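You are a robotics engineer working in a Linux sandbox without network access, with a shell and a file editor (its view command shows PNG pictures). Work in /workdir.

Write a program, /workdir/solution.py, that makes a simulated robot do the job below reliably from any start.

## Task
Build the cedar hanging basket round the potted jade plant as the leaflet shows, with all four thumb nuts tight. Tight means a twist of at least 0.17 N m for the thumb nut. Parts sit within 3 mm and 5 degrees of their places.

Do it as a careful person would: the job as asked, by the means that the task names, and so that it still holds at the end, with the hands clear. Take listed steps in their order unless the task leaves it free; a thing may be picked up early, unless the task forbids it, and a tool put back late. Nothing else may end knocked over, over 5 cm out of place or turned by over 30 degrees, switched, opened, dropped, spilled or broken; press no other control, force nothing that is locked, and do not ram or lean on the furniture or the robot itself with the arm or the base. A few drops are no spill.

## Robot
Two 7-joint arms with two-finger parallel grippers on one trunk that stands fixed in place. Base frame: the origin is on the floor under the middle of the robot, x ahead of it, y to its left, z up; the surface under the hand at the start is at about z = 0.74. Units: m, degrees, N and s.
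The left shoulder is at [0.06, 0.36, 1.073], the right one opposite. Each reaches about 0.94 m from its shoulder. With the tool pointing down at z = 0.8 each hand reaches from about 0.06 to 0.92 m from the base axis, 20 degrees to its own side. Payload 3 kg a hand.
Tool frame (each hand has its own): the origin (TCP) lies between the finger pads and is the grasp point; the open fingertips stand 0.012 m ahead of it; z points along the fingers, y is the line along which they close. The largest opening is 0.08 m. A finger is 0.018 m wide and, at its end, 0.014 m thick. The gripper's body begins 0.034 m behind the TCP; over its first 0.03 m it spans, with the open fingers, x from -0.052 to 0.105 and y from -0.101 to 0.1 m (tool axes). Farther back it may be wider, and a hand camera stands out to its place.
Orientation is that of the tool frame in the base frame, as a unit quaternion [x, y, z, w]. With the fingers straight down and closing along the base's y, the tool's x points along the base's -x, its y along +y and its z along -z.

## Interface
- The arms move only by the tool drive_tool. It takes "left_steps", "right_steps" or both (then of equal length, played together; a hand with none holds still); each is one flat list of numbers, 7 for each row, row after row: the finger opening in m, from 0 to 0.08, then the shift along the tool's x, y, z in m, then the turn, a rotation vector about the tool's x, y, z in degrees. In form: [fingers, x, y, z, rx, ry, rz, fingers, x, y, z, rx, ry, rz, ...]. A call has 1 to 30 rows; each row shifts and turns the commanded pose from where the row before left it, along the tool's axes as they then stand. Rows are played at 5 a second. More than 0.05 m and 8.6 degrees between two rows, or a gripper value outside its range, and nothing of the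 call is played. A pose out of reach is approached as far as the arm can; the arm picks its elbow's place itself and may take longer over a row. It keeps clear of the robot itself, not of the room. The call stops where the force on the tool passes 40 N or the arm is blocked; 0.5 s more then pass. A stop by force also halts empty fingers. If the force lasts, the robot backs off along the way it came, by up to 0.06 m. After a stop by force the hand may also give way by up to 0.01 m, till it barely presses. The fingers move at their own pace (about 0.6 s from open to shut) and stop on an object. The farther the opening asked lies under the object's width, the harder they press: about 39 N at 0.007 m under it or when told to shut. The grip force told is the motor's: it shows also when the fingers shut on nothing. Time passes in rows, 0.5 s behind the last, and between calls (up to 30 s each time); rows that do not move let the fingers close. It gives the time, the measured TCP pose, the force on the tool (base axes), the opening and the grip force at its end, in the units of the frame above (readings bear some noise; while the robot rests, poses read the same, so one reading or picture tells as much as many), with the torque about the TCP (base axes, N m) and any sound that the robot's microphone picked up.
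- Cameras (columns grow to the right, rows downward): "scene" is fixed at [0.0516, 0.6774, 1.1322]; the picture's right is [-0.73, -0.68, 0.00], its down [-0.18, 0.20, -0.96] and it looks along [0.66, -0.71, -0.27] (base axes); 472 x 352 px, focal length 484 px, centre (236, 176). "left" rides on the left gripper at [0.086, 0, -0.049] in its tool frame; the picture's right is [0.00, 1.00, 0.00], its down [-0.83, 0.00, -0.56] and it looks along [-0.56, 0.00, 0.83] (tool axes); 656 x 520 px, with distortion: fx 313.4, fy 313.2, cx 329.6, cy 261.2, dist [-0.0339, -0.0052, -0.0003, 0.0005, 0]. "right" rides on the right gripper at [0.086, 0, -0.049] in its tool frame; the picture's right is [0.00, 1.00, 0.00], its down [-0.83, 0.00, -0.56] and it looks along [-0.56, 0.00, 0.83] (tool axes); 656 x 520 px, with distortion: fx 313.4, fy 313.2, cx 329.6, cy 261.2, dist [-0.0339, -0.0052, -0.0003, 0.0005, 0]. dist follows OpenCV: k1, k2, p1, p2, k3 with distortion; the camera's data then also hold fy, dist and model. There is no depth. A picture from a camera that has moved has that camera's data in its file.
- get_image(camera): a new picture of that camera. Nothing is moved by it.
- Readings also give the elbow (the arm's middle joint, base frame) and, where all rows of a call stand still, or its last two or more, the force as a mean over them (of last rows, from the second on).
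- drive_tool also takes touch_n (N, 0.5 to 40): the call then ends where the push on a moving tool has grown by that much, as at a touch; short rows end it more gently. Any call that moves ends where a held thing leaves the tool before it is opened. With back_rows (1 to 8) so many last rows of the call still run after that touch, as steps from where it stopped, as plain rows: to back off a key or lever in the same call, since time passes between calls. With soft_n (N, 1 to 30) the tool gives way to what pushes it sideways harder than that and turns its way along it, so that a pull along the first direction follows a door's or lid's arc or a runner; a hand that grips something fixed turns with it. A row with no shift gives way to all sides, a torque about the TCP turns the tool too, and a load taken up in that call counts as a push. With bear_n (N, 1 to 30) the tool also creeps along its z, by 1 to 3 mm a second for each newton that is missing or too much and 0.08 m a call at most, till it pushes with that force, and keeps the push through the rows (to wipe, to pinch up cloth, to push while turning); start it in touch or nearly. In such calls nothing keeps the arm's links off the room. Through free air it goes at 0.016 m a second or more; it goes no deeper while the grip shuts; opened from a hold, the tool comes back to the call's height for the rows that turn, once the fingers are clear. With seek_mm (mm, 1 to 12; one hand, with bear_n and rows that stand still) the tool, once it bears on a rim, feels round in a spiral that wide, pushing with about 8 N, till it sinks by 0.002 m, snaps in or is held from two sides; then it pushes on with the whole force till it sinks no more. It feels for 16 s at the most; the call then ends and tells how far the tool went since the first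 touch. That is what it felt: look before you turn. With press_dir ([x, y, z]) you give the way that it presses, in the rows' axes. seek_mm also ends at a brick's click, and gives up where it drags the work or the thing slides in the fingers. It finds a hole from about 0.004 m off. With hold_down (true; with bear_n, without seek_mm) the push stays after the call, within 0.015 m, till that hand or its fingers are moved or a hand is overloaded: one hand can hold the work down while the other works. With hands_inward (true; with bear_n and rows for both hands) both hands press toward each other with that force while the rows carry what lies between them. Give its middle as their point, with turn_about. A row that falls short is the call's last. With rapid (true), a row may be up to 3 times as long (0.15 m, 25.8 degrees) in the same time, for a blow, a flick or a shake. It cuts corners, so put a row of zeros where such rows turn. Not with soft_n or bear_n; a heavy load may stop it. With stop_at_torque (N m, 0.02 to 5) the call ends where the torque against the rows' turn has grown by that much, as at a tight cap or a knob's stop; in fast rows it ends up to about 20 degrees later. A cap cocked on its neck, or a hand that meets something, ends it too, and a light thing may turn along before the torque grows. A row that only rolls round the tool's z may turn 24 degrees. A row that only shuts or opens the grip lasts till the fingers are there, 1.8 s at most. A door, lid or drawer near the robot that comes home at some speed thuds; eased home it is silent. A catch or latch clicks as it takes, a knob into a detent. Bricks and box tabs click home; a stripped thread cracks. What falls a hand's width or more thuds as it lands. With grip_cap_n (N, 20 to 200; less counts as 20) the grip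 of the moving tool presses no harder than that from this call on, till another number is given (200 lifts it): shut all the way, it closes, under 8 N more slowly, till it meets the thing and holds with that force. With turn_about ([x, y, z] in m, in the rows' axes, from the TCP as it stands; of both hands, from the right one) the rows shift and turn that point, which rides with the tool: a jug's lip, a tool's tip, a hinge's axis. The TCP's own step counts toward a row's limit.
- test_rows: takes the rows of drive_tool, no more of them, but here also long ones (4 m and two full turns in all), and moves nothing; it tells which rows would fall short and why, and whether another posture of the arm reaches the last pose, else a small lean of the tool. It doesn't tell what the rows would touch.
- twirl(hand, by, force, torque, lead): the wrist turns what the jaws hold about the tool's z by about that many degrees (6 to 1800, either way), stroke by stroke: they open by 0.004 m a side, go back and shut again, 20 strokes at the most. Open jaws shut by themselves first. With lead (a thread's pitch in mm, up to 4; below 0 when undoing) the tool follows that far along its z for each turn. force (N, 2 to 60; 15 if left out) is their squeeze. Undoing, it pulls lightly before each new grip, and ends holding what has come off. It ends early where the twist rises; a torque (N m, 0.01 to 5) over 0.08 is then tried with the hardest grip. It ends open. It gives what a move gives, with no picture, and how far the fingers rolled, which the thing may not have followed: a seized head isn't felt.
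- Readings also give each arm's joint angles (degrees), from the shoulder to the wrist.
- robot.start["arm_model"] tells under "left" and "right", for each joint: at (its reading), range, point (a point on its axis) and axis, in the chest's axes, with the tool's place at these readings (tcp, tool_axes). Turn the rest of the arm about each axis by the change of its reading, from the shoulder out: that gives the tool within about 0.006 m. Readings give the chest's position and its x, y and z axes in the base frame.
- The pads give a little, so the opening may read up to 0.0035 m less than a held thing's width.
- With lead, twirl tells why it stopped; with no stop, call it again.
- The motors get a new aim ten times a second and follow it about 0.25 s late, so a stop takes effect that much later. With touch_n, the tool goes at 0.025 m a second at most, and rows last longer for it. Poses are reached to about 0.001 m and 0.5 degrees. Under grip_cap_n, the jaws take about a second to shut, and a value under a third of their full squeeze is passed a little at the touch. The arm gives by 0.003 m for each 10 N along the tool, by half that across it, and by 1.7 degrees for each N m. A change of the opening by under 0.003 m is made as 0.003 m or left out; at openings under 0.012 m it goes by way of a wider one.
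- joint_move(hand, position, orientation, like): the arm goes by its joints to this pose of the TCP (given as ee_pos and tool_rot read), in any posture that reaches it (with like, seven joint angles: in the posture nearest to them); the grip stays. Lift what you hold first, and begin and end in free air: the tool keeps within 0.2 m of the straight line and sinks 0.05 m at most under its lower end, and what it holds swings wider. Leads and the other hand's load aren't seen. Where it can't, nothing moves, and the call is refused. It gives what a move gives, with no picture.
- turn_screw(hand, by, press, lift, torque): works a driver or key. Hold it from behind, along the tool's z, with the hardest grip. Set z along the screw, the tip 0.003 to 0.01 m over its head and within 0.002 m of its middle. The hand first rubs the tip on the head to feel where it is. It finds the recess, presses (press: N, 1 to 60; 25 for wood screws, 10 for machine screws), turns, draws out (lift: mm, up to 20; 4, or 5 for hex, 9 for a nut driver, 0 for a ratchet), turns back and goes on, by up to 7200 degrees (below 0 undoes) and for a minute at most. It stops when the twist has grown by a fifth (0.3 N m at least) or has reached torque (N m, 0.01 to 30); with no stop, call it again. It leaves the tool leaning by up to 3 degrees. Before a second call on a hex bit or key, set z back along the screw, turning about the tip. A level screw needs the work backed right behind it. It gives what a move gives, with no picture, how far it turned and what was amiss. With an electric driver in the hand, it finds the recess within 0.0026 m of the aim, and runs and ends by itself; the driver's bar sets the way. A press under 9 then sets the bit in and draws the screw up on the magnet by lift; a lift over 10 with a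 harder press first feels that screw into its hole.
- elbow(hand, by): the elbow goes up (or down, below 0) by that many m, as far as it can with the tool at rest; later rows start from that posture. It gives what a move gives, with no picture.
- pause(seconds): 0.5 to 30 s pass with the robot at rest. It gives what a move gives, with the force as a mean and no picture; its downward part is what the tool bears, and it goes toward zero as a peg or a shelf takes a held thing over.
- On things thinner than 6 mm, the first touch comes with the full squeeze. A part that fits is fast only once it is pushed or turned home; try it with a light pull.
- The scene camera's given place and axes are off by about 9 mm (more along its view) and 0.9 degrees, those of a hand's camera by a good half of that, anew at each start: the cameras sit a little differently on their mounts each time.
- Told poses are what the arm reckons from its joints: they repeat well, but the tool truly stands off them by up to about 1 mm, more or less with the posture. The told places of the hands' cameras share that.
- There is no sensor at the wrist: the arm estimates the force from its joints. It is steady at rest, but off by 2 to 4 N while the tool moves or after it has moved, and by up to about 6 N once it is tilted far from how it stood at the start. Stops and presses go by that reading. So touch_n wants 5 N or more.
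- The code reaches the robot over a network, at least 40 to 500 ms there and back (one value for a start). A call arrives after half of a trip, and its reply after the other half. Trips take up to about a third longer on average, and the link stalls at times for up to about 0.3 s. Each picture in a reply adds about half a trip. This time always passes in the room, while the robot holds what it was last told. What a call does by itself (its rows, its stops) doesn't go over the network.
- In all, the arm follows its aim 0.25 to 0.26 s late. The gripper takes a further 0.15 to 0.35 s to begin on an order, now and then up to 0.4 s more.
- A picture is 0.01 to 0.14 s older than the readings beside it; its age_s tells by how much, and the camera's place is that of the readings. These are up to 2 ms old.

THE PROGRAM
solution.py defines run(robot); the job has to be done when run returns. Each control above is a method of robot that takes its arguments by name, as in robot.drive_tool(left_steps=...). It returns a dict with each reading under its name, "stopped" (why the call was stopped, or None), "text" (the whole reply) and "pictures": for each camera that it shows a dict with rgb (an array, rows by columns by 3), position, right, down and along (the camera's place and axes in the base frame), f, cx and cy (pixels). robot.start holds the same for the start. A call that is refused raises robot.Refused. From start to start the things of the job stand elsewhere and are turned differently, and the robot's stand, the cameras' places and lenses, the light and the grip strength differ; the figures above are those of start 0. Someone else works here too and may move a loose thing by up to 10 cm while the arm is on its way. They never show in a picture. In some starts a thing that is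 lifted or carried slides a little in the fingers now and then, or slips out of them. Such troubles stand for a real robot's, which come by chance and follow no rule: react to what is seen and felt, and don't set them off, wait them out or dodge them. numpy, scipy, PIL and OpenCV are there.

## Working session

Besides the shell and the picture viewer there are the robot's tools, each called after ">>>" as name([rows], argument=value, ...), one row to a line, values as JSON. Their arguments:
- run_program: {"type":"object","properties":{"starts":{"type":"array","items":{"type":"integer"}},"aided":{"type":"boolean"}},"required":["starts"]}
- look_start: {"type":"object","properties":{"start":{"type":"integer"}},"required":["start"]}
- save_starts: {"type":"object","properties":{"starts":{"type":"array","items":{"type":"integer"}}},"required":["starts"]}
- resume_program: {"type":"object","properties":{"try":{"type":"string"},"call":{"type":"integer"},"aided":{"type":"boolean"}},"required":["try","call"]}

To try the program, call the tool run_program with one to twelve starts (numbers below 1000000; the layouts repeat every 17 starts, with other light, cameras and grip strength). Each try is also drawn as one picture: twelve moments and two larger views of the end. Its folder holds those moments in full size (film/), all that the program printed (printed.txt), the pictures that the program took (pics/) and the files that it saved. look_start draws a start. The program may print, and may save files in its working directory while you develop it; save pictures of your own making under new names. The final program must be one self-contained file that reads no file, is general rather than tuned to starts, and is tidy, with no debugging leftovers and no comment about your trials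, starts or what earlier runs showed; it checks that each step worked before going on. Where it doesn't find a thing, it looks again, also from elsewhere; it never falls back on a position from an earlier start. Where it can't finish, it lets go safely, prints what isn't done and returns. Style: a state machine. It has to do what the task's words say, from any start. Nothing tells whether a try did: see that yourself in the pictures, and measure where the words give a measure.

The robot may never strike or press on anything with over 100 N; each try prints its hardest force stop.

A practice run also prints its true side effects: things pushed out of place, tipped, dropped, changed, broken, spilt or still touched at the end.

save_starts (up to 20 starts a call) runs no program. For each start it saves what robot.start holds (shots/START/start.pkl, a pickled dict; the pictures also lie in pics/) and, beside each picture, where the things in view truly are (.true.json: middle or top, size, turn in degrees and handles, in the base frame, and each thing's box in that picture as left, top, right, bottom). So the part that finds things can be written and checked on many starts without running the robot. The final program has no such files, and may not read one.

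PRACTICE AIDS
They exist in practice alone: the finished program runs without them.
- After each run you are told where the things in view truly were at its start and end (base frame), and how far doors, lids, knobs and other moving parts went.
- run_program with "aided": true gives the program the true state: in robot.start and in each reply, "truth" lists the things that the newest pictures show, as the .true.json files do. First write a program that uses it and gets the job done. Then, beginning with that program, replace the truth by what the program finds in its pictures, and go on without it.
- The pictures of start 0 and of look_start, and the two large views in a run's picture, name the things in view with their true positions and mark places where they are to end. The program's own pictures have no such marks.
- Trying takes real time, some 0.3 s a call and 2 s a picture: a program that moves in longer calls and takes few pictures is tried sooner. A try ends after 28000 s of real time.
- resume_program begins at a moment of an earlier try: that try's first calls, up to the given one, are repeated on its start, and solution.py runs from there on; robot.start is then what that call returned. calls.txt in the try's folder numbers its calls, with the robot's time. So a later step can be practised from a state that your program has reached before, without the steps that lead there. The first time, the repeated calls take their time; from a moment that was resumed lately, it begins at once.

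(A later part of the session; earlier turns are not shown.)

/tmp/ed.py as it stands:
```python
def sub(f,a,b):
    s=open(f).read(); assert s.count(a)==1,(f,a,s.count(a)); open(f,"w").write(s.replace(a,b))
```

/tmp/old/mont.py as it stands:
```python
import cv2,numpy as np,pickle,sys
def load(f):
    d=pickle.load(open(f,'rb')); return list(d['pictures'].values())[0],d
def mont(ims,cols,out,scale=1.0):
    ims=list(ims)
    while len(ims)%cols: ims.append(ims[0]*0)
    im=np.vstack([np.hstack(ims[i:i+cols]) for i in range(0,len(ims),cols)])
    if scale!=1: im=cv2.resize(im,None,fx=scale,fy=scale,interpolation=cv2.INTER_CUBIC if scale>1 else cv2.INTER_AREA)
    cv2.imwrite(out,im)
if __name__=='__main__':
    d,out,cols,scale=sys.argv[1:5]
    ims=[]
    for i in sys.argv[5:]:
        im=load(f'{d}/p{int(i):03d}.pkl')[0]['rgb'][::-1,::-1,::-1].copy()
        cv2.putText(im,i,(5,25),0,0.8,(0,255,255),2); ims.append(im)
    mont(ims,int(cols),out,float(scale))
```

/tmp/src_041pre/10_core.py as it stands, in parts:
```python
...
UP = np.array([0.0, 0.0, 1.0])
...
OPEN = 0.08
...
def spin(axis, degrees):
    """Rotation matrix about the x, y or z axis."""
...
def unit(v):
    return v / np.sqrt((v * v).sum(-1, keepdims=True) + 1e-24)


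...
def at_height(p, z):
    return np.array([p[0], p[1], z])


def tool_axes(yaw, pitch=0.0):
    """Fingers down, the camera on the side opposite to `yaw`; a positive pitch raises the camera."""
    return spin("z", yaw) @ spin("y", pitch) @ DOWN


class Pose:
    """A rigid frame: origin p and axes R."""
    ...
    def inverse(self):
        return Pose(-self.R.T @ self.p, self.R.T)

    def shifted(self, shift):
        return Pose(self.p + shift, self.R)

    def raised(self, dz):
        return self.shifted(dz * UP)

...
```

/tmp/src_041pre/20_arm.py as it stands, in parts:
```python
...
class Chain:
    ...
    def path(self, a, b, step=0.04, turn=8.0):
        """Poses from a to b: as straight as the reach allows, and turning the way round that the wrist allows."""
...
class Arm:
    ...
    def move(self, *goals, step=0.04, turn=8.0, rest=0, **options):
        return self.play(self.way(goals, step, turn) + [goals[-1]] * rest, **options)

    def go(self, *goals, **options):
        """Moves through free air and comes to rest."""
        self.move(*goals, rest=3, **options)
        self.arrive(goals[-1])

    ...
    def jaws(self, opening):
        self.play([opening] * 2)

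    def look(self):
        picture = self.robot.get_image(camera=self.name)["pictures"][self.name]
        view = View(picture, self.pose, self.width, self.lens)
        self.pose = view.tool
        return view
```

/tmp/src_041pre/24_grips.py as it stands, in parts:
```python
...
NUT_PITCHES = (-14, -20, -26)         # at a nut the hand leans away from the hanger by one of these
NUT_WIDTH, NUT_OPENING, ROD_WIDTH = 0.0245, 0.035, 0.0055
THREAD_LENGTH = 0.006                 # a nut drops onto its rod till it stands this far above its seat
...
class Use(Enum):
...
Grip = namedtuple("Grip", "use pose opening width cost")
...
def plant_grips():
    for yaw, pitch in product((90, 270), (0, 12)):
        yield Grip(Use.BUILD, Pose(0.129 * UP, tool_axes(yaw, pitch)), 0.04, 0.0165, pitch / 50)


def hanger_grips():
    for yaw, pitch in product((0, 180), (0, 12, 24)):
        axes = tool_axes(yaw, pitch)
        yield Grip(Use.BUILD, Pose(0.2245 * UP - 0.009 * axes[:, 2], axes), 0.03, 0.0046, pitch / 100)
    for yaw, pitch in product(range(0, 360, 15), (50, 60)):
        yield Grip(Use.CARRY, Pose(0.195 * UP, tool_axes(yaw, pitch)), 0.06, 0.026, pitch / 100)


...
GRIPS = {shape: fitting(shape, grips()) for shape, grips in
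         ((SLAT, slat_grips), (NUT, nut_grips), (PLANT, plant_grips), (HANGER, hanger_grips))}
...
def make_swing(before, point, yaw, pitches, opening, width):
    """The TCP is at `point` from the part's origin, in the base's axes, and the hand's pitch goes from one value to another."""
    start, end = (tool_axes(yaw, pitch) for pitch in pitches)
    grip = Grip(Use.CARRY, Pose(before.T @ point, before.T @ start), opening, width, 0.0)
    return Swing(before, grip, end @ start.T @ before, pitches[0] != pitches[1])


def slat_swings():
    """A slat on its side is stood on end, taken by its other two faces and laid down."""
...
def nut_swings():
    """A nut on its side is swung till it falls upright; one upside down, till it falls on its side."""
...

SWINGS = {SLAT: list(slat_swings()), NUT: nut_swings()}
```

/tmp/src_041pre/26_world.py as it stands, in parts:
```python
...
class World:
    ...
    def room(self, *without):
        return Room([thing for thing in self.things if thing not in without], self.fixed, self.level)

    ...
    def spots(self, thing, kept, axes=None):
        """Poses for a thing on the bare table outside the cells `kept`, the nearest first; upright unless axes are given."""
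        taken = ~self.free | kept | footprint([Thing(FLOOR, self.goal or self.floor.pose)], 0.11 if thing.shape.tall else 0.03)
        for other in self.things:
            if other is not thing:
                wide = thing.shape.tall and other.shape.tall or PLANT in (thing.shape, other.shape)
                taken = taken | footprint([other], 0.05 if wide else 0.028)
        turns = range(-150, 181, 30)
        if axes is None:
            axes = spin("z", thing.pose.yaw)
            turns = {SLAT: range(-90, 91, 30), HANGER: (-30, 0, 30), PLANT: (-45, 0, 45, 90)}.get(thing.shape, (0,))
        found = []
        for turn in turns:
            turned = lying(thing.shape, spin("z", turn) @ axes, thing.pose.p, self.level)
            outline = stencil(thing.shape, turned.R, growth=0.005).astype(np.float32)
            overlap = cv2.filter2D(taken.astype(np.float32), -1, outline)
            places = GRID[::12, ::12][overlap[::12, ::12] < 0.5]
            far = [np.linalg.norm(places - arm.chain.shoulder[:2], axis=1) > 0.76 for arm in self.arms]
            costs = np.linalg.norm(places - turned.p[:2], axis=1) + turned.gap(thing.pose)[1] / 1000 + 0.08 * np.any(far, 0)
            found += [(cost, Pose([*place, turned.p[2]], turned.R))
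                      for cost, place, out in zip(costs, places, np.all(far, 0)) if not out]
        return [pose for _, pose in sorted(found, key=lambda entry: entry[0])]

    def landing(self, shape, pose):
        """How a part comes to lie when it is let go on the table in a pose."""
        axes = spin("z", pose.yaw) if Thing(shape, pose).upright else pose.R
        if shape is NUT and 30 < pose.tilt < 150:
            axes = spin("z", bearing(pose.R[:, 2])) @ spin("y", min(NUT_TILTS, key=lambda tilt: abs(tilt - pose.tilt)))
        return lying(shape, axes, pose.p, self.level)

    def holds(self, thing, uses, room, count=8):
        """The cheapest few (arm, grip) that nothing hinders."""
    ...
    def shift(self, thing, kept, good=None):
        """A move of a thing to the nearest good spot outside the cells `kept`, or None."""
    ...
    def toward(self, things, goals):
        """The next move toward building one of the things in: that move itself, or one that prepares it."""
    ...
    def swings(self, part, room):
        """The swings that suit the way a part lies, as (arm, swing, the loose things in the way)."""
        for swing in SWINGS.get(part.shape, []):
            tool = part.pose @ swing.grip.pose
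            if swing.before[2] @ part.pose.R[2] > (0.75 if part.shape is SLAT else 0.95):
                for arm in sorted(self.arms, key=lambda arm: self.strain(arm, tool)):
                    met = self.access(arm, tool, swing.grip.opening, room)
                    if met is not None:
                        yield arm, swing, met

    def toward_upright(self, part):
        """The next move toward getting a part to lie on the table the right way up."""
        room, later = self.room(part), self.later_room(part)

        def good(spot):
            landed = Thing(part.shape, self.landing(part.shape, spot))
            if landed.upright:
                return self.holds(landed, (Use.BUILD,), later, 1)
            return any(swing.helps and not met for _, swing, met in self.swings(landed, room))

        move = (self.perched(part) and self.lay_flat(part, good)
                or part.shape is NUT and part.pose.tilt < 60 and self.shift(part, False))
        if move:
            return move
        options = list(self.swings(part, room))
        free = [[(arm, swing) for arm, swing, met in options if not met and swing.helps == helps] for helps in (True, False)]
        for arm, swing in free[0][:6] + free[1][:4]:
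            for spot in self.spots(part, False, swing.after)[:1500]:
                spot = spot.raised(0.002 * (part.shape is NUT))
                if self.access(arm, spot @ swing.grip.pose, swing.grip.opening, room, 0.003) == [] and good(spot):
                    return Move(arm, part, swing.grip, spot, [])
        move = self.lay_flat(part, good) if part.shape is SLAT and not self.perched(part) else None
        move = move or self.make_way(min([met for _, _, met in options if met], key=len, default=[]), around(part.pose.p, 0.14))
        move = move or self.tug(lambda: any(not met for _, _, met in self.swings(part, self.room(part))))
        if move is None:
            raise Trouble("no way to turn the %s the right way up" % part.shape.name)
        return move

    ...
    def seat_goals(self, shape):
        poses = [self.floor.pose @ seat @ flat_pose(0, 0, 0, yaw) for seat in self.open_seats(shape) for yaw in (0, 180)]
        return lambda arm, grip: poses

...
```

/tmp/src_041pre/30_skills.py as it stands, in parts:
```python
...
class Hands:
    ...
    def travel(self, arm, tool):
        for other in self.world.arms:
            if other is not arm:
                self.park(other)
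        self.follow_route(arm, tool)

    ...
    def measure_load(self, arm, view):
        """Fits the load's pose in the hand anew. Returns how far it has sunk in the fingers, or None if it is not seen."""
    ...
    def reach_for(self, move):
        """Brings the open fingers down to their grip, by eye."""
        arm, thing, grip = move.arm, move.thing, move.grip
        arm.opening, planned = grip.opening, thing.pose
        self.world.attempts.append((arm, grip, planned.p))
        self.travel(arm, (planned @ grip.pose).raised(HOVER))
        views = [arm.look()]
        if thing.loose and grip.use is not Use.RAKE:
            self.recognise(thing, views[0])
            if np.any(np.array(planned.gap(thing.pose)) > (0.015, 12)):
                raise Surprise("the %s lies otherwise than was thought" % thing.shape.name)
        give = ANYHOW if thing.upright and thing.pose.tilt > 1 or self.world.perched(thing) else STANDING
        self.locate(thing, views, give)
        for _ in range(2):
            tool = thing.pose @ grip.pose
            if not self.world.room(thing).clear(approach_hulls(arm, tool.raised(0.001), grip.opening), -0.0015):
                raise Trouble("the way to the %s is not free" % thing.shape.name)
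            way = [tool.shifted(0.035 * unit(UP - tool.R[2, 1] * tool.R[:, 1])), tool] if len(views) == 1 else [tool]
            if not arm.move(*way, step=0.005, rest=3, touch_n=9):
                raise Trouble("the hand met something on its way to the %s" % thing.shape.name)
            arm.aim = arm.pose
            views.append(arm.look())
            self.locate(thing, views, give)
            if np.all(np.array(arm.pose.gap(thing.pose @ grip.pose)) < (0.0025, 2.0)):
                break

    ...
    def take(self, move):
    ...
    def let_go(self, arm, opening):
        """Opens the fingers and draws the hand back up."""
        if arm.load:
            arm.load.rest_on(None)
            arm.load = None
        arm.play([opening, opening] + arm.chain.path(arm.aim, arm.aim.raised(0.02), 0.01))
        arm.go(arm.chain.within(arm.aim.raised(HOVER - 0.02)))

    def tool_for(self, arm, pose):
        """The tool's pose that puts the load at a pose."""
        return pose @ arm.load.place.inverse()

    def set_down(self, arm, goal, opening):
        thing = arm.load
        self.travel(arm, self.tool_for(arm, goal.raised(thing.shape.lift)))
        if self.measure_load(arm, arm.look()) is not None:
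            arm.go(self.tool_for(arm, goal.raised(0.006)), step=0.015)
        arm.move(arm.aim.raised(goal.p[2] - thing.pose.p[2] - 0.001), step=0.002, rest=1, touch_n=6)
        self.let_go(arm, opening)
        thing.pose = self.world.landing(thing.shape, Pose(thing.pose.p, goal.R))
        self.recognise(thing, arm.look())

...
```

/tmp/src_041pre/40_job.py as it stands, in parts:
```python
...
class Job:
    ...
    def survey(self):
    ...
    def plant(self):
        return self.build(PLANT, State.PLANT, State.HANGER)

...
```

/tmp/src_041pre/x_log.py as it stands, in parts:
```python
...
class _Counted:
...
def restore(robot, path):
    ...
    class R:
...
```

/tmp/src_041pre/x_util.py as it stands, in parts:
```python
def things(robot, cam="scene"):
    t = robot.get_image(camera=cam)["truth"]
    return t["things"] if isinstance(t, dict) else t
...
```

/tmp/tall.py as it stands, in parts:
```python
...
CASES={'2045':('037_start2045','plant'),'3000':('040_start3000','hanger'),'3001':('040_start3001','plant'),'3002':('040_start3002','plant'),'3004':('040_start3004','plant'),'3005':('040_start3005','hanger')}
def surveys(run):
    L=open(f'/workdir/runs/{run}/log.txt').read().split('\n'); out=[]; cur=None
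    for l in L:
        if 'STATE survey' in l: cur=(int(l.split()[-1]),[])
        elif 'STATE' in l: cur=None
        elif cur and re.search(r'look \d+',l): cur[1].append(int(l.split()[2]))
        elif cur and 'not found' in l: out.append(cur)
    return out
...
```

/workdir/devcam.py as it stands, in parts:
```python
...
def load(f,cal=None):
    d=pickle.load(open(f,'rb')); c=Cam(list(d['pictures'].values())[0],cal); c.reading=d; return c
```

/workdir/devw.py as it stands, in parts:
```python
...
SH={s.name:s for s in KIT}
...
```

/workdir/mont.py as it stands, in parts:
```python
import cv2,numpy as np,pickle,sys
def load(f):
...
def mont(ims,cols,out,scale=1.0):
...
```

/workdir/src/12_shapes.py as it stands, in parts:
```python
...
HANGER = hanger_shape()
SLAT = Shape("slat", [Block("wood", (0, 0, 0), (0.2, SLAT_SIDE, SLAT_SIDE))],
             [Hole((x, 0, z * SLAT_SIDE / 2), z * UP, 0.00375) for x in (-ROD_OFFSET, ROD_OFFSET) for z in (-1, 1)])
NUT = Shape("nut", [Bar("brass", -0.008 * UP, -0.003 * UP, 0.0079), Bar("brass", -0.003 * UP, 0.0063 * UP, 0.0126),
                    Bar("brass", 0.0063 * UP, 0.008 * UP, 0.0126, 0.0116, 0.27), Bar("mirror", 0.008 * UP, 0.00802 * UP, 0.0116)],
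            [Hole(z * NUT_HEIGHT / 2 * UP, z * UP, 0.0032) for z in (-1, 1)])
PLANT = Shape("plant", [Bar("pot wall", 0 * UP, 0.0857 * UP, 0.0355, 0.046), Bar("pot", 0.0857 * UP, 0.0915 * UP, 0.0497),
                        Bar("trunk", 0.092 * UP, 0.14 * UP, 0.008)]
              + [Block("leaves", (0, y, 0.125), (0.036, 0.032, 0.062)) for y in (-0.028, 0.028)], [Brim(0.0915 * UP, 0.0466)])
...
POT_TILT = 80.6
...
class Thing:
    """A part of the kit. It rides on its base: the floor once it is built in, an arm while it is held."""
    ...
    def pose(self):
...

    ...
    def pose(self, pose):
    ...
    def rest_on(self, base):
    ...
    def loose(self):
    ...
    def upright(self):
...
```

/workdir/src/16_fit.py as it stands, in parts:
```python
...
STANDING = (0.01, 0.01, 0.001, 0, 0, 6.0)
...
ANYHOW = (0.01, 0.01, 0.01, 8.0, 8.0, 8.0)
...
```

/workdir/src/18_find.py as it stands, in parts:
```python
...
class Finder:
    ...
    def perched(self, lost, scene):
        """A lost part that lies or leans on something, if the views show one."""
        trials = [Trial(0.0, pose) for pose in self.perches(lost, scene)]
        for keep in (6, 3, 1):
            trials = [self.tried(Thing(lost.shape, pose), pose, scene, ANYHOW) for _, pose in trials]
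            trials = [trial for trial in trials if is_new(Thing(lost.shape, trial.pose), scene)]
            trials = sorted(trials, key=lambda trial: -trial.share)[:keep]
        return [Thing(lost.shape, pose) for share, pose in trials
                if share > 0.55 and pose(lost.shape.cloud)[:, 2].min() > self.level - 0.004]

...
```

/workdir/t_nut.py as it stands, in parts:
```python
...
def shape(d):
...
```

View /workdir/v/m.png

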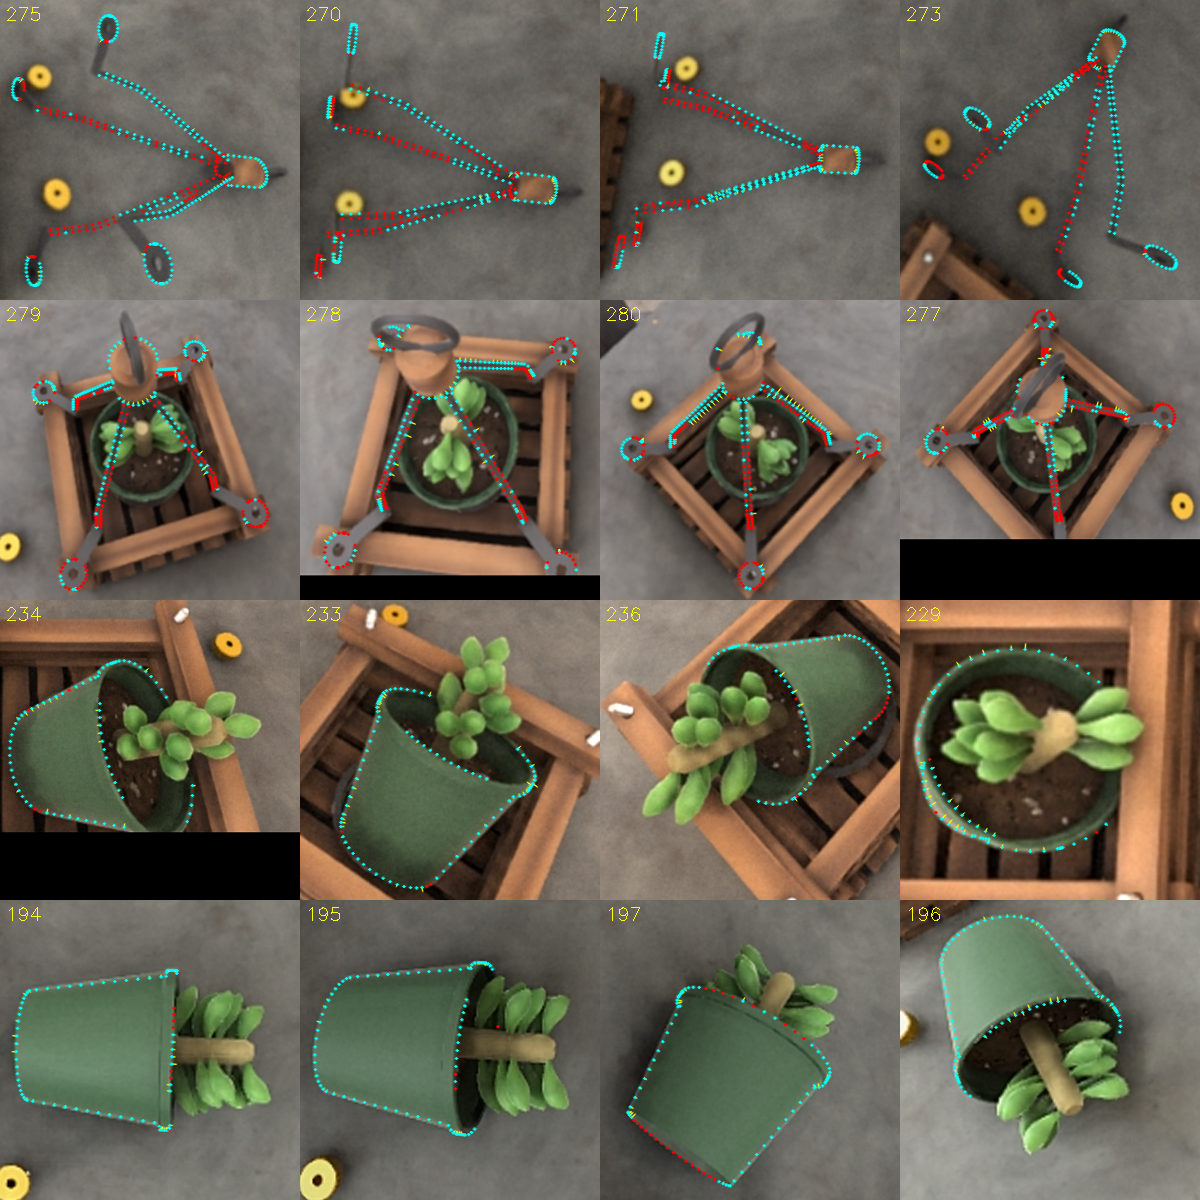

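```bash
cd /workdir; python3 - <<'E'
import sys; sys.path.insert(0,'/tmp')
from ed import sub
f='src/18_find.py'
sub(f,'''                if share > 0.55 and pose(lost.shape.cloud)[:, 2].min() > self.level - 0.004]''','''                if share > (0.48 if lost.shape.tall else 0.55) and pose(lost.shape.cloud)[:, 2].min() > self.level - 0.004]''')
f='src/24_grips.py'
sub(f,'''    for yaw, pitch in product((90, 270), (0, 12)):
        yield Grip(Use.BUILD, Pose(0.129 * UP, tool_axes(yaw, pitch)), 0.04, 0.0165, pitch / 50)
''','''    for yaw, pitch in product((90, 270), (0, 12, -12, 24, -24)):
        use = Use.BUILD if pitch in (0, 12) else Use.CARRY
        yield Grip(use, Pose((0.129 if use is Use.BUILD else 0.135) * UP, tool_axes(yaw, pitch)), 0.04, 0.0165, abs(pitch) / 50)
''')
sub(f,'''product(range(0, 360, 15), (50, 60)):''','''product(range(0, 360, 15), (50, 60, 76, 90)):''')
sub(f,'''SWINGS = {SLAT: list(slat_swings()), NUT: nut_swings()}''','''def plant_swings():
    """A plant on its side is taken by the foot of its pot, and swung till it falls upright."""
    point = spin("y", POT_TILT) @ (-0.009, 0, 0.014)
    return [make_swing(spin("y", POT_TILT) @ spin("z", turn), point, 180, (90 - POT_TILT, 62), OPEN, POT_WIDTH)
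            for turn in range(0, 360, 10)]


SWINGS = {SLAT: list(slat_swings()), NUT: nut_swings(), PLANT: plant_swings()}''')
sub(f,'''NUT_WIDTH, NUT_OPENING, ROD_WIDTH = 0.0245, 0.035, 0.0055''','''NUT_WIDTH, NUT_OPENING, ROD_WIDTH, POT_WIDTH = 0.0245, 0.035, 0.0055, 0.075''')
f='src/26_world.py'
sub(f,'''            turns = {SLAT: range(-90, 91, 30), HANGER: (-30, 0, 30), PLANT: (-45, 0, 45, 90)}.get(thing.shape, (0,))
''','''            if thing.upright or not thing.shape.tall:
                turns = {SLAT: range(-90, 91, 30), HANGER: (-30, 0, 30), PLANT: (-45, 0, 45, 90)}.get(thing.shape, (0,))
''')
sub(f,'''                or part.shape is NUT and part.pose.tilt < 60 and self.shift(part, False))''','''                or (part.shape.tall or part.shape is NUT and part.pose.tilt < 60) and self.shift(part, False))''')
sub(f,'''(0.75 if part.shape is SLAT else 0.95):''','''{SLAT: 0.75, NUT: 0.95, PLANT: 0.99}[part.shape]:''')
f='src/30_skills.py'
sub(f,'''        give = ANYHOW if thing.upright and thing.pose.tilt > 1 or self.world.perched(thing) else STANDING
''','''        askew = thing.pose.tilt > 1 and (thing.upright or thing.shape.tall)
        give = ANYHOW if askew or self.world.perched(thing) else STANDING
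''')
sub(f,'''        self.let_go(arm, opening)
        thing.pose = self.world.landing(''','''        if thing.shape is PLANT and goal.tilt > 10:       # the pot follows the hand as it backs away, and so comes to stand
            thing.rest_on(None)
            arm.jaws(OPEN)
            arm.move(arm.aim.shifted(0.004 * UP - 0.07 * unit(at_height(arm.aim.R[:, 2], 0))), step=0.005, touch_n=12)
        self.let_go(arm, opening)
        thing.pose = self.world.landing(''')
E
cat > /tmp/t7.py <<'E'
import sys; sys.path.insert(0,'/tmp')
from tall import *
print([ (round(g.pose.p[2],3),round(180-g.pose.tilt)) for g in GRIPS[PLANT]], len(GRIPS[HANGER]))
for k in sys.argv[1:]:
    run,sh=CASES[k]; W=restore(f'/workdir/runs/{run}/s{surveys(run)[0][0]:04d}.pkl')
    L=pickle.load(open('/tmp/tall_%s.pkl'%k,'rb')); things=[Thing(SH[n],Pose(p,R)) for n,p,R,b in L]
    W.things=things; W.floor=things[0]
    for t,x in zip(things,L): t.base=W.floor if x[3] else None
    part=next(t for t in things if t.shape.name==sh); t=time.process_time()
    print('==',k,surveys(run)[0][0],part.pose.p,part.pose.R[:,2], 'holds',[(a.name,round(180-g.pose.tilt)) for a,g in W.holds(part,(Use.BUILD,Use.CARRY),W.room(part))],'swings',[(a.name,[x.shape.name for x in m]) for a,s,m in W.swings(part,W.room(part))])
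    try:
        m=W.toward_upright(part) if not part.upright else W.toward([part],W.seat_goals(part.shape))[0]
        a,b=m.thing.pose@m.grip.pose,m.goal@m.grip.pose
        print('   ',m.arm.name,m.thing.shape.name,m.grip.use.name,m.grip.width,m.goal.p,'tool',a.R[:,2],b.R[:,2],'cpu %.1f'%(time.process_time()-t))
    except Trouble as e: print('   ',e)
E
python3 /tmp/t7.py 2045 3001 3004 3002 3005 3000
```

```text
[(np.float64(0.129), 0), (np.float64(0.135), 12), (np.float64(0.129), 0), (np.float64(0.135), 12)] 82
== 2045 245 [ 0.5549 -0.3449  0.7767] [-0.7508 -0.6454  0.1406] holds [] swings [('right', []), ('right', [])]
    right plant CARRY 0.075 [ 0.51   -0.39    0.7569] tool [-0.0821 -0.12   -0.9894] [-0.7647 -0.4415 -0.4695] cpu 0.2
== 3001 456 [ 0.3377 -0.4281  0.7735] [-0.8695  0.4503  0.2028] holds [] swings [('right', []), ('right', [])]
    right plant CARRY 0.075 [ 0.42   -0.42    0.7558] tool [-0.1988  0.0567 -0.9784] [ 0.      0.8829 -0.4695] cpu 0.2
== 3004 571 [ 0.5182 -0.3163  0.7754] [-0.0737 -0.9877  0.1378] holds [] swings [('right', []), ('right', [])]
    right plant CARRY 0.075 [ 0.51   -0.42    0.7567] tool [-0.0553 -0.1339 -0.9895] [-0.7647 -0.4415 -0.4695] cpu 0.2
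== 3002 694 [ 0.5621 -0.0968  0.7711] [-0.0058 -0.638   0.77  ] holds [('right', 0), ('right', 0), ('right', 12), ('right', 12)] swings []
    right plant BUILD 0.0165 [0.48   0.15   0.7395] tool [ 0.0058  0.638  -0.77  ] [ 0.  0. -1.] cpu 0.2
== 3005 868 [ 0.559  -0.2392  0.8261] [-0.0274 -0.9518 -0.3055] holds [('right', 76), ('right', 76), ('right', 76), ('right', 90), ('right', 90)] swings []
    right hanger CARRY 0.026 [ 0.54   -0.39    0.7394] tool [-0.2367  0.5236 -0.8184] [-0.2763 -0.9301 -0.2419] cpu 0.2
== 3000 844 [ 0.5469 -0.065   0.846 ] [ 0.0003 -0.0001  1.    ] holds [('left', 0), ('right', 0), ('left', 12), ('right', 12), ('right', 24), ('left', 24), ('right', 24), ('right', 50)] swings []
    left hanger BUILD 0.0046 [ 0.5497 -0.0596  0.8318] tool [-0.0003  0.0001 -1.    ] [ 0.  0. -1.] cpu 0.0
```

```bash
cd /workdir; python3 - <<'E'
import sys; sys.path.insert(0,'/tmp')
from ed import sub
sub('src/24_grips.py','''    for yaw, pitch in product((90, 270), (0, 12, -12, 24, -24)):
        use = Use.BUILD if pitch in (0, 12) else Use.CARRY
        yield Grip(use, Pose((0.129 if use is Use.BUILD else 0.135) * UP, tool_axes(yaw, pitch)), 0.04, 0.0165, abs(pitch) / 50)
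''','''    for yaw, pitch in product((90, 270), (0, 12, -12)):
        use, height = (Use.CARRY, 0.135) if pitch else (Use.BUILD, 0.129)
        yield Grip(use, Pose(height * UP, tool_axes(yaw, pitch)), 0.04, 0.0165, abs(pitch) / 30)
''')
E
echo "MOST_STEPS = 4" > /tmp/x_few.py; ./res.sh 037_start2045 245 /tmp/x_few.py
```

```text
/workdir/runs/037_start2045/s0245.pkl
```

>>> resume_program(try="037_start2045", call=245, aided=true)

```text
start 2045: the program ran to its end; ended at 639 s after 114 calls; force stops 0; side effects: none; picture: runs/041_start2045/film.png
truly, at the start (base frame, m): basket floor middle [0.71, -0.127, 0.793], turned -93.0 degrees; cedar slat middle [0.419, 0.006, 0.75], turned 47.0 degrees; cedar slat middle [0.567, 0.11, 0.75], turned -113.0 degrees; cedar slat middle [0.69, 0.106, 0.75], turned -92.0 degrees; cedar slat middle [0.731, 0.135, 0.75], turned -88.0 degrees; cedar slat middle [0.783, 0.174, 0.75], turned -83.0 degrees; cedar slat middle [0.837, 0.135, 0.75], turned -89.0 degrees; potted jade plant middle [0.579, -0.317, 0.818], turned -100.0 degrees; basket hanger middle [0.709, -0.502, 0.862], turned -88.0 degrees; thumb nut middle [0.542, -0.149, 0.748], turned -171.0 degrees; thumb nut middle [0.449, -0.112, 0.748], turned -143.0 degrees; thumb nut middle [0.692, -0.315, 0.748], turned -162.0 degrees; thumb nut middle [0.574, -0.212, 0.748], turned 18.0 degrees; young elephant ear middle [0.59, 0.461, 0.872], turned 0.0 degrees; young money tree middle [0.705, 0.46, 0.856], turned 0.0 degrees; nursery pack middle [0.705, 0.47, 0.777], turned -90.0 degrees
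truly, at the end (base frame, m): basket floor middle [0.571, -0.139, 0.793], turned -95.0 degrees; cedar slat middle [0.491, -0.133, 0.782], turned 85.0 degrees; cedar slat middle [0.651, -0.145, 0.782], turned -95.0 degrees; cedar slat middle [0.69, 0.106, 0.75], turned -92.0 degrees; cedar slat middle [0.731, 0.135, 0.75], turned -88.0 degrees; cedar slat middle [0.577, -0.059, 0.802], turned -5.0 degrees; cedar slat middle [0.837, 0.135, 0.75], turned -89.0 degrees; potted jade plant middle [0.518, -0.363, 0.787], turned 1.0 degrees; basket hanger middle [0.795, -0.479, 0.862], turned -114.0 degrees; thumb nut middle [0.39, -0.151, 0.748], turned -172.0 degrees; thumb nut middle [0.391, -0.299, 0.748], turned -143.0 degrees; thumb nut middle [0.692, -0.315, 0.748], turned -162.0 degrees; thumb nut middle [0.39, -0.21, 0.748], turned 18.0 degrees; young elephant ear middle [0.59, 0.461, 0.872], turned 0.0 degrees; young money tree middle [0.705, 0.46, 0.856], turned 0.0 degrees; cane block middle [0.615, 0.588, 0.759], turned -90.0 degrees
Trouble (turn fallen parts the right way up): the plant is not where it should be
Not done: 3 x slat not built in
Not done: 1 x plant not built in
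Not done: 1 x hanger not built in
Not done: 4 x nut not built in
Not done: 4 x nut not tight
```

```bash
cd /workdir; grep -n "PERFORM" runs/041_start2045/log.txt; awk '/PERFORM/{p=1} p{print} /TROUBLE/{exit}' runs/041_start2045/log.txt | cut -c1-190
```

```text
62:  496.6 PERFORM right CARRY plant [ 0.5551 -0.3451  0.777 ] yaw 124 -> [ 0.51   -0.39    0.7569] yaw 83 open 0.080
  496.6 PERFORM right CARRY plant [ 0.5551 -0.3451  0.777 ] yaw 124 -> [ 0.51   -0.39    0.7569] yaw 83 open 0.080
  510.0     . 290 r [ 0.5467 -0.3527  0.8464] yaw 40.7 tilt 7.9 F [ 1.3 -2.1 -0.3] Tz -0.18 w 0.0798 g0 q [ 24  16 -22 137  -1  33 -37] el 0.03   
  510.0   look 19 right
  510.0       fit plant [19] 0.75/80 by [0.  0.1 0. ] [-0.  -0.   0.1] ERR [-0.4 -0.4  0.6] yaw 4.5 tilt 82.2/81
  510.0       fit plant [19] 0.00/35 by [0. 0. 0.] [0. 0. 0.] ERR [58.1 49.9 31.3] yaw 4.5 tilt 0.0/81
  510.0       fit plant [19] 0.80/79 by [ 0.1 -0.3 -0.5] [-0.1  0.2 -0.2] ERR [-0.4 -0.4  0.4] yaw 4.2 tilt 82.0/81
  510.0       fit plant [19] 0.82/79 by [ 0.1 -0.  -0.1] [ 0.  -0.  -0.1] ERR [-0.4 -0.3  0.3] yaw 4.1 tilt 82.0/81
  514.2     . 292 r [ 0.5457 -0.3526  0.7871] yaw 40.2 tilt 8.0 F [ 1.  -2.5 -1.4] Tz -0.19 w 0.0798 g0 q [ 23  25 -20 135   5  27 -40] el 0.05   
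  514.2   look 20 right
  514.2       fit plant [20] 0.63/51 by [-2.   0.9 -1.2] [ 0.2  0.2 -1.5] ERR [-1.7 -0.9  0.2] yaw 1.5 tilt 81.9/82
  514.2       fit plant [19, 20] 0.39/128 by [-0.  -0.4 -0.5] [ 1.   1.3 -0.4] ERR [-1.8 -1.1  0.3] yaw 0.7 tilt 81.5/82
  515.9     . 294 r [ 0.5432 -0.3525  0.7863] yaw 39.3 tilt 8.6 F [ 1.7 -1.7  0.1] Tz -0.12 w 0.0798 g0 q [ 22  25 -19 134   7  29 -40] el 0.05   
  515.9   look 21 right
  515.9       fit plant [21] 0.67/52 by [ 0.2 -0.1 -0.2] [ 0.3  0.4 -0.1] ERR [-1.6 -1.1  0.2] yaw 0.4 tilt 81.4/82
  515.9       fit plant [19, 20, 21] 0.44/178 by [-0.1  0.   0.1] [ 1.2  0.9 -0.2] ERR [-1.7 -1.2  0.3] yaw 0.1 tilt 81.4/82
  518.2     . 296 r [ 0.5432 -0.3525  0.7864] yaw 38.7 tilt 8.6 F [ 1.5 -1.8  0.2] Tz -0.26 w 0.0762 g21 q [ 22  25 -19 134   7  29 -40] el 0.05   
  521.4     . 297 r [ 0.5434 -0.3522  0.8311] yaw 38.7 tilt 8.4 F [ 0.  -0.8 -2.2] Tz -0.18 w 0.0762 g21 q [ 24  18 -21 136   3  34 -38] el 0.04   
  521.4   look 22 right
  521.4       fit plant held 0.69/51 by [-0.2 -0.5 -0.4] [ 0.1  0.4 -0. ] ERR [-2.  -0.9  0.8] yaw -0.6 tilt 81.3/83
  521.4       fit plant held 0.42/57 by [-1.4  0.8  3.1] [ 1.8  3.5 -0.4] ERR [-2.8  0.4 -1.8] yaw -2.7 tilt 79.9/83
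  521.4       fit plant held 0.31/58 by [-0.9 -1.1 12.5] [ 2.8 -2.  -0.2] ERR [-3.2 -1.8 -7.1] yaw 2.2 tilt 84.9/83
  523.0     . 299 r [ 0.5438 -0.3527  0.8311] yaw 38.8 tilt 8.3 F [ 0.3 -1.6 -2.4] Tz -0.05 w 0.0762 g21 q [  8  17  -6 136  -5  34 -32] el 0.01   
  526.0     . 300 r [ 0.5116 -0.3874  0.8491] yaw 29.5 tilt 61.8 F [ 2.  -4.8 -3.4] Tz -0.91 w 0.0762 g21 q [ 16  39 -10 103 -17  96 -18] el 0.03   
  527.0     . 301 r [ 0.5115 -0.3876  0.8487] yaw 29.5 tilt 61.8 F [ 1.8 -4.5 -3.7] Tz -0.80 w 0.0762 g21 q [  8  38  -1 103 -21  98 -15] el 0.00   
  528.4     . 302 r [ 0.512  -0.389   0.8194] yaw 30.2 tilt 61.7 F [ 1.7 -3.1 -3.9] Tz -0.56 w 0.0762 g21 q [  7  42  -1 102 -21  95 -15] el 0.00   
  528.4   look 23 right
  528.4       fit plant held 0.84/44 by [ 2.1  1.3 -0. ] [ 0.5 -1.3  0.5] ERR [ 0.3 -0.5  0.3] yaw 4.4 tilt 29.4/29
  528.4       fit plant held 0.84/44 by [2.1 1.3 8. ] [ 0.5 -1.3  0.3] ERR [ 0.3 -0.5  0.2] yaw 4.2 tilt 29.4/29
  528.4       fit plant held 0.00/43 by [ 1.3 -1.   4.7] [-0.6 -0.8  1.7] ERR [  0.5  -2.2 -10.4] yaw 5.4 tilt 28.3/29
  530.4     . 304 r [ 0.5101 -0.3893  0.7802] yaw 29.8 tilt 63.1 F [-0.7 -4.7 -4. ] Tz -0.65 w 0.0762 g21 q [  7  48  -2  99 -20  94 -14] el 0.00   
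  532.5     . 305 r [ 0.5104 -0.3889  0.7739] yaw 29.7 tilt 63.5 F [-0.4 -3.8 -0.3] Tz -0.54 w 0.0762 g21 q [  8  49  -2  98 -20  94 -14] el 0.00 STOP stopped in row 5 (right hand): the forc
  533.6     . 306 r [ 0.5104 -0.3889  0.7738] yaw 29.7 tilt 63.5 F [ 0.  -3.4 -1.2] Tz -0.56 w 0.08 g0 q [  8  49  -2  98 -20  94 -14] el 0.00   
  537.2     . 307 r [ 0.5711 -0.3545  0.7778] yaw 29.9 tilt 63.4 F [ 1.  -1.3 -3.7] Tz -0.51 w 0.08 g0 q [ 10  58  -1  79 -18 104 -15] el 0.00   
  538.8     . 308 r [ 0.571  -0.3549  0.7975] yaw 29.8 tilt 63.4 F [ 0.3 -1.7 -7.6] Tz -0.60 w 0.08 g0 q [ 10  56  -1  80 -19 105 -15] el 0.00   
  540.4     . 309 r [ 0.5713 -0.3546  0.8378] yaw 29.8 tilt 63.4 F [ 0.1 -3.3 -7.1] Tz -0.57 w 0.08 g0 q [ 10  51  -1  82 -19 108 -16] el 0.00   
  540.4   look 24 right
  540.4       fit plant [24] 0.00/46 by [3.7 1.2 0. ] [ 0.  0. -0.] ERR [-29.1 -17.  -59.7] yaw 5.5 tilt 0.0/24
  540.4       fit plant [24] 0.00/46 by [3.7 1.2 0. ] [ 0.  0. -0.] ERR [-29.1 -17.  -59.7] yaw 5.5 tilt 0.0/24
  540.4       fit plant [24] 0.12/48 by [-6.6 -6.1 -5.4] [ 0.7  5.5 -0.3] ERR [-28.2 -24.1 -65.4] yaw 5.2 tilt 5.5/24
  540.4 TROUBLE the plant is not where it should be | upright:2517 perform:2186 set_down:2174 recognise:2083
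```

```bash
cd /workdir; python3 dev.py 041 3 0.6 19 20 22 23 24 25
```

```text
(no output)
```

View /workdir/v/m.png

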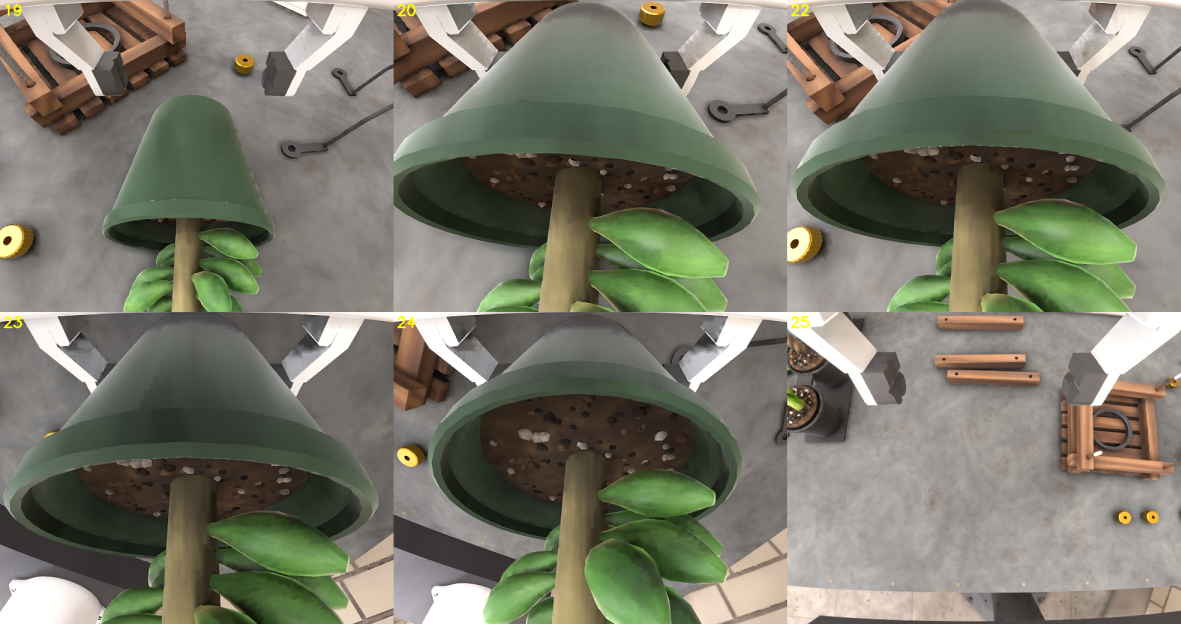

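```bash
cat > /tmp/w2d.py <<'E'
import numpy as np
# u: toward the mouth side, h: up; pivot at the origin
def rad(z): return 0.0355+0.1225*z
def hand(tcp,p,pts):  # pts: (x cam side, z along fingers)
    p=np.radians(p); z=np.array([np.sin(p),-np.cos(p)]); x=np.array([np.cos(p),np.sin(p)])
    return tcp+pts[:,:1]*x+pts[:,1:]*z
def pot(P,t):
    t=np.radians(t); a=np.array([np.sin(t),np.cos(t)]); n=np.array([np.cos(t),-np.sin(t)])
    return -(P@n+0.0355), P@a   # distance from axis toward the hand, height
PAD=np.array([(x,z) for x in (-.009,0,.009) for z in np.linspace(-.014,.012,14)])
BODY=np.array([(0.021,-0.034),(0,-0.034)]+[(x,-0.05) for x in np.linspace(.08,.103,5)]+[(0.071,-0.059),(0.113,-0.059)])
def gap(tcp,p,t):
    d,z=pot(hand(tcp,p,BODY),t); r=np.where(z<0.0857,rad(z),np.where(z<0.0925,0.0497,0.008)); return (d-r).min()
def run(off,z0,delta,pend,path):
    t=90-delta-pend; a=np.radians(t)
    tcp0=np.array([-(0.0355+off)*np.cos(a)+z0*np.sin(a),(0.0355+off)*np.sin(a)+z0*np.cos(a)])
    g0=gap(tcp0,pend,t); worst=0; fl=1; tmax=t
    d,z=pot(hand(tcp0,pend,PAD),t); w0=(2*np.sqrt(np.maximum(rad(z)**2-d**2,0))).max()
    for s in np.linspace(0,1,60):
        du,dh,dp=[np.interp(s,np.linspace(0,1,len(path)+1),[0]+[q[i] for q in path]) for i in range(3)]
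        tcp=tcp0+(-du,dh); p=pend+dp
        t=next(t for t in np.arange(0,60,0.2) if all(gap(tcp,p,tt)>0 for tt in (t,t+1,t+3)))
        d,z=pot(hand(tcp,p,PAD),t); worst=max(worst,(2*np.sqrt(np.maximum(rad(z)**2-d**2,0))).max()); tmax=max(tmax,t)
        fl=min(fl,tcp[1]+0.113*np.cos(np.radians(p))-0.088*np.sin(np.radians(p)))
    print(off,z0,delta,pend,path,'tilt %.0f gap %.4f w0 %.4f worst %.4f flange %.4f tmax %.0f h %.4f'%(90-delta-pend,g0,w0,worst,fl,tmax,tcp0[1]))
run(.009,.014,0,63,[(.07,.004,0)])
run(.009,.014,0,63,[(.07,0,0)])
run(.012,.011,0,62,[(.07,0,0)])
run(.012,.011,6,58,[(.07,0,0)])
run(.012,.011,6,58,[(.02,-.008,-3),(.07,-.008,-3)])
run(.012,.011,8,56,[(.02,-.008,-2),(.07,-.008,-2)])
run(.014,.010,8,56,[(.02,-.008,-2),(.07,-.008,-2)])
run(.014,.010,10,54,[(.02,-.008,0),(.07,-.008,0)])
run(.014,.010,10,54,[(.07,0,0)])
run(.015,.009,12,53,[(.02,-.01,0),(.07,-.01,0)])
run(.013,.009,10,54,[(.015,-.01,0),(.07,-.01,0)])
E
python3 /tmp/w2d.py
```

```text
0.009 0.014 0 63 [(0.07, 0.004, 0)] tilt 27 gap 0.0032 w0 0.0766 worst 0.0784 flange 0.0056 tmax 27 h 0.0327
0.009 0.014 0 63 [(0.07, 0, 0)] tilt 27 gap 0.0032 w0 0.0766 worst 0.0782 flange 0.0056 tmax 27 h 0.0327
0.012 0.011 0 62 [(0.07, 0, 0)] tilt 28 gap 0.0066 w0 0.0759 worst 0.0779 flange 0.0074 tmax 28 h 0.0320
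0.012 0.011 6 58 [(0.07, 0, 0)] tilt 26 gap 0.0038 w0 0.0756 worst 0.0768 flange 0.0160 tmax 26 h 0.0307
0.012 0.011 6 58 [(0.02, -0.008, -3), (0.07, -0.008, -3)] tilt 26 gap 0.0038 w0 0.0756 worst 0.0763 flange 0.0154 tmax 26 h 0.0307
0.012 0.011 8 56 [(0.02, -0.008, -2), (0.07, -0.008, -2)] tilt 26 gap 0.0028 w0 0.0755 worst 0.0760 flange 0.0179 tmax 26 h 0.0307
0.014 0.01 8 56 [(0.02, -0.008, -2), (0.07, -0.008, -2)] tilt 26 gap 0.0049 w0 0.0752 worst 0.0762 flange 0.0179 tmax 26 h 0.0307
0.014 0.01 10 54 [(0.02, -0.008, 0), (0.07, -0.008, 0)] tilt 26 gap 0.0039 w0 0.0751 worst 0.0759 flange 0.0179 tmax 26 h 0.0307
0.014 0.01 10 54 [(0.07, 0, 0)] tilt 26 gap 0.0039 w0 0.0751 worst 0.0761 flange 0.0259 tmax 26 h 0.0307
0.015 0.009 12 53 [(0.02, -0.01, 0), (0.07, -0.01, 0)] tilt 25 gap 0.0039 w0 0.0747 worst 0.0755 flange 0.0172 tmax 25 h 0.0295
0.013 0.009 10 54 [(0.015, -0.01, 0), (0.07, -0.01, 0)] tilt 26 gap 0.0030 w0 0.0749 worst 0.0755 flange 0.0146 tmax 26 h 0.0294
```

```bash
cd /workdir; python3 - <<'E'
import sys; sys.path.insert(0,'/tmp')
from ed import sub
sub('src/24_grips.py','''(-0.009, 0, 0.014)''','''(-0.013, 0, 0.009)''')
sub('src/24_grips.py','''(90 - POT_TILT, 62)''','''(80 - POT_TILT, 54)''')
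E
cat > /tmp/x_e8.py <<'E'

def EXPERIMENT(job, state):
    job.survey(); W = job.world; plant = W.loose(PLANT)[0]; move = W.toward_upright(plant); arm = move.arm; H = job.hands
    def tell(what):
        arm.look(); t = next(t for t in _TRUTH[0] if t["name"] == "potted jade plant")
        print(what, "w", arm.width, "tcp", arm.pose.p.round(4), "pot", t["centre"], t["tilt"], "in tool", (1000 * arm.pose.inverse()(t["centre"])).round(1))
    H.take(move); tell("taken")
    H.travel(arm, H.tool_for(arm, move.goal.raised(0.045))); H.measure_load(arm, arm.look()); tell("swung")
    arm.go(H.tool_for(arm, move.goal.raised(0.006)), step=0.015)
    arm.move(arm.aim.raised(move.goal.p[2] - plant.pose.p[2] - 0.001), step=0.002, rest=1, touch_n=6); tell("down")
    plant.rest_on(None); arm.load = None
    arm.jaws(OPEN); tell("open")
    back = -unit(at_height(arm.aim.R[:, 2], 0))
    for b, d in ((0.007, 0.004), (0.008, 0.004), (0.01, 0), (0.015, 0), (0.03, 0)):
        arm.move(arm.aim.shifted(b * back - d * UP), step=0.005, rest=1, touch_n=12); tell("back")
    arm.go(arm.aim.raised(0.06)); tell("up")
E
./res.sh 037_start2045 245 /tmp/x_e8.py
```

```text
/workdir/runs/037_start2045/s0245.pkl
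```

>>> resume_program(try="037_start2045", call=245, aided=true)

```text
start 2045: the program crashed; ended at 523 s after 51 calls; force stops 0; side effects: hb plant is still touched; picture: runs/042_start2045/film.png
truly, at the start (base frame, m): basket floor middle [0.71, -0.127, 0.793], turned -93.0 degrees; cedar slat middle [0.419, 0.006, 0.75], turned 47.0 degrees; cedar slat middle [0.567, 0.11, 0.75], turned -113.0 degrees; cedar slat middle [0.69, 0.106, 0.75], turned -92.0 degrees; cedar slat middle [0.731, 0.135, 0.75], turned -88.0 degrees; cedar slat middle [0.783, 0.174, 0.75], turned -83.0 degrees; cedar slat middle [0.837, 0.135, 0.75], turned -89.0 degrees; potted jade plant middle [0.579, -0.317, 0.818], turned -100.0 degrees; basket hanger middle [0.709, -0.502, 0.862], turned -88.0 degrees; thumb nut middle [0.542, -0.149, 0.748], turned -171.0 degrees; thumb nut middle [0.449, -0.112, 0.748], turned -143.0 degrees; thumb nut middle [0.692, -0.315, 0.748], turned -162.0 degrees; thumb nut middle [0.574, -0.212, 0.748], turned 18.0 degrees; young elephant ear middle [0.59, 0.461, 0.872], turned 0.0 degrees; young money tree middle [0.705, 0.46, 0.856], turned 0.0 degrees; nursery pack middle [0.705, 0.47, 0.777], turned -90.0 degrees
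truly, at the end (base frame, m): basket floor middle [0.571, -0.139, 0.793], turned -95.0 degrees; cedar slat middle [0.491, -0.133, 0.782], turned 85.0 degrees; cedar slat middle [0.651, -0.145, 0.782], turned -95.0 degrees; cedar slat middle [0.69, 0.106, 0.75], turned -92.0 degrees; cedar slat middle [0.731, 0.135, 0.75], turned -88.0 degrees; cedar slat middle [0.577, -0.059, 0.802], turned -5.0 degrees; cedar slat middle [0.837, 0.135, 0.75], turned -89.0 degrees; potted jade plant middle [0.503, -0.393, 0.798], turned -23.0 degrees; basket hanger middle [0.709, -0.502, 0.862], turned -88.0 degrees; thumb nut middle [0.39, -0.151, 0.748], turned -172.0 degrees; thumb nut middle [0.391, -0.299, 0.748], turned -143.0 degrees; thumb nut middle [0.692, -0.315, 0.748], turned -162.0 degrees; thumb nut middle [0.39, -0.21, 0.748], turned 18.0 degrees; moss pole middle [0.645, 0.588, 0.857], turned -90.0 degrees; watering stake middle [0.585, 0.588, 0.808], turned -90.0 degrees; young elephant ear middle [0.59, 0.461, 0.872], turned 0.0 degrees
Traceback (most recent call last):
  File "solution.py", line 2697, in run
    try: EXPERIMENT(job, state) if EXPERIMENT else job.run(state)
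         ~~~~~~~~~~^^^^^^^^^^^^
  File "solution.py", line 2706, in EXPERIMENT
    H.take(move); tell("taken")
    ~~~~~~^^^^^^
  File "solution.py", line 2148, in take
    self.watch(arm)
    ~~~~~~~~~~^^^^^
  File "solution.py", line 2102, in watch
    raise Trouble("the %s has slid in the hand" % arm.load.shape.name)
<run_path>.Trouble: the plant has slid in the hand
```

```bash
cd /workdir; tail -22 runs/042_start2045/log.txt | cut -c1-190; python3 dev.py 042 3 0.6 19 20 21
```

```text
  496.9   look 18 right
  496.9        floor [ 0.5706 -0.1398  0.7401] 85 0 
  496.9        slat [ 0.6501 -0.1458  0.7821] 85 0 built
  496.9        slat [ 0.4904 -0.1336  0.7821] 85 0 built
  496.9        slat [ 0.5766 -0.0594  0.8021] 175 0 built
  496.9        hanger [ 0.7078 -0.5022  0.7403] 92 0 
  496.9        slat [0.731  0.1354 0.7503] 91 0 
  496.9        slat [0.6903 0.1065 0.7503] 88 0 
  496.9        slat [0.8372 0.1352 0.7503] 91 0 
  496.9        nut [ 0.3888 -0.2108  0.7483] 0 0 
  496.9        nut [ 0.3892 -0.1512  0.7483] 0 0 
  496.9        nut [ 0.3901 -0.2995  0.7483] 0 0 
  496.9        nut [ 0.691  -0.3151  0.7483] -0 0 
  496.9        plant [ 0.555  -0.3447  0.7771] -56 82 
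  513.0     . 290 r [ 0.5494 -0.3499  0.8513] yaw 40.6 tilt 2.2 F [-0.4 -1.4 -0.3] Tz -0.14 w 0.0798 g0 q [ 22  14 -20 141  12  24 -48] el 0.03   
  513.0   look 19 right
  517.2     . 292 r [ 0.5498 -0.3493  0.7906] yaw 40.6 tilt 2.2 F [ 1.  -0.7  1.2] Tz -0.11 w 0.0798 g0 q [ 17  23 -13 139  19  17 -53] el 0.04   
  517.2   look 20 right
  519.3     . 294 r [ 0.5498 -0.3491  0.7908] yaw 40.6 tilt 2.2 F [ 0.9 -0.5  1.1] Tz -0.14 w 0.0745 g21 q [ 17  23 -13 139  19  17 -53] el 0.04   
  522.5     . 295 r [ 0.5497 -0.3493  0.8362] yaw 40.8 tilt 2.5 F [-0.7 -0.8 -2.6] Tz 0.00 w 0.0739 g20 q [ 20  16 -17 141  13  22 -49] el 0.03   
  522.5   look 21 right
  522.5 END cpu 13
```

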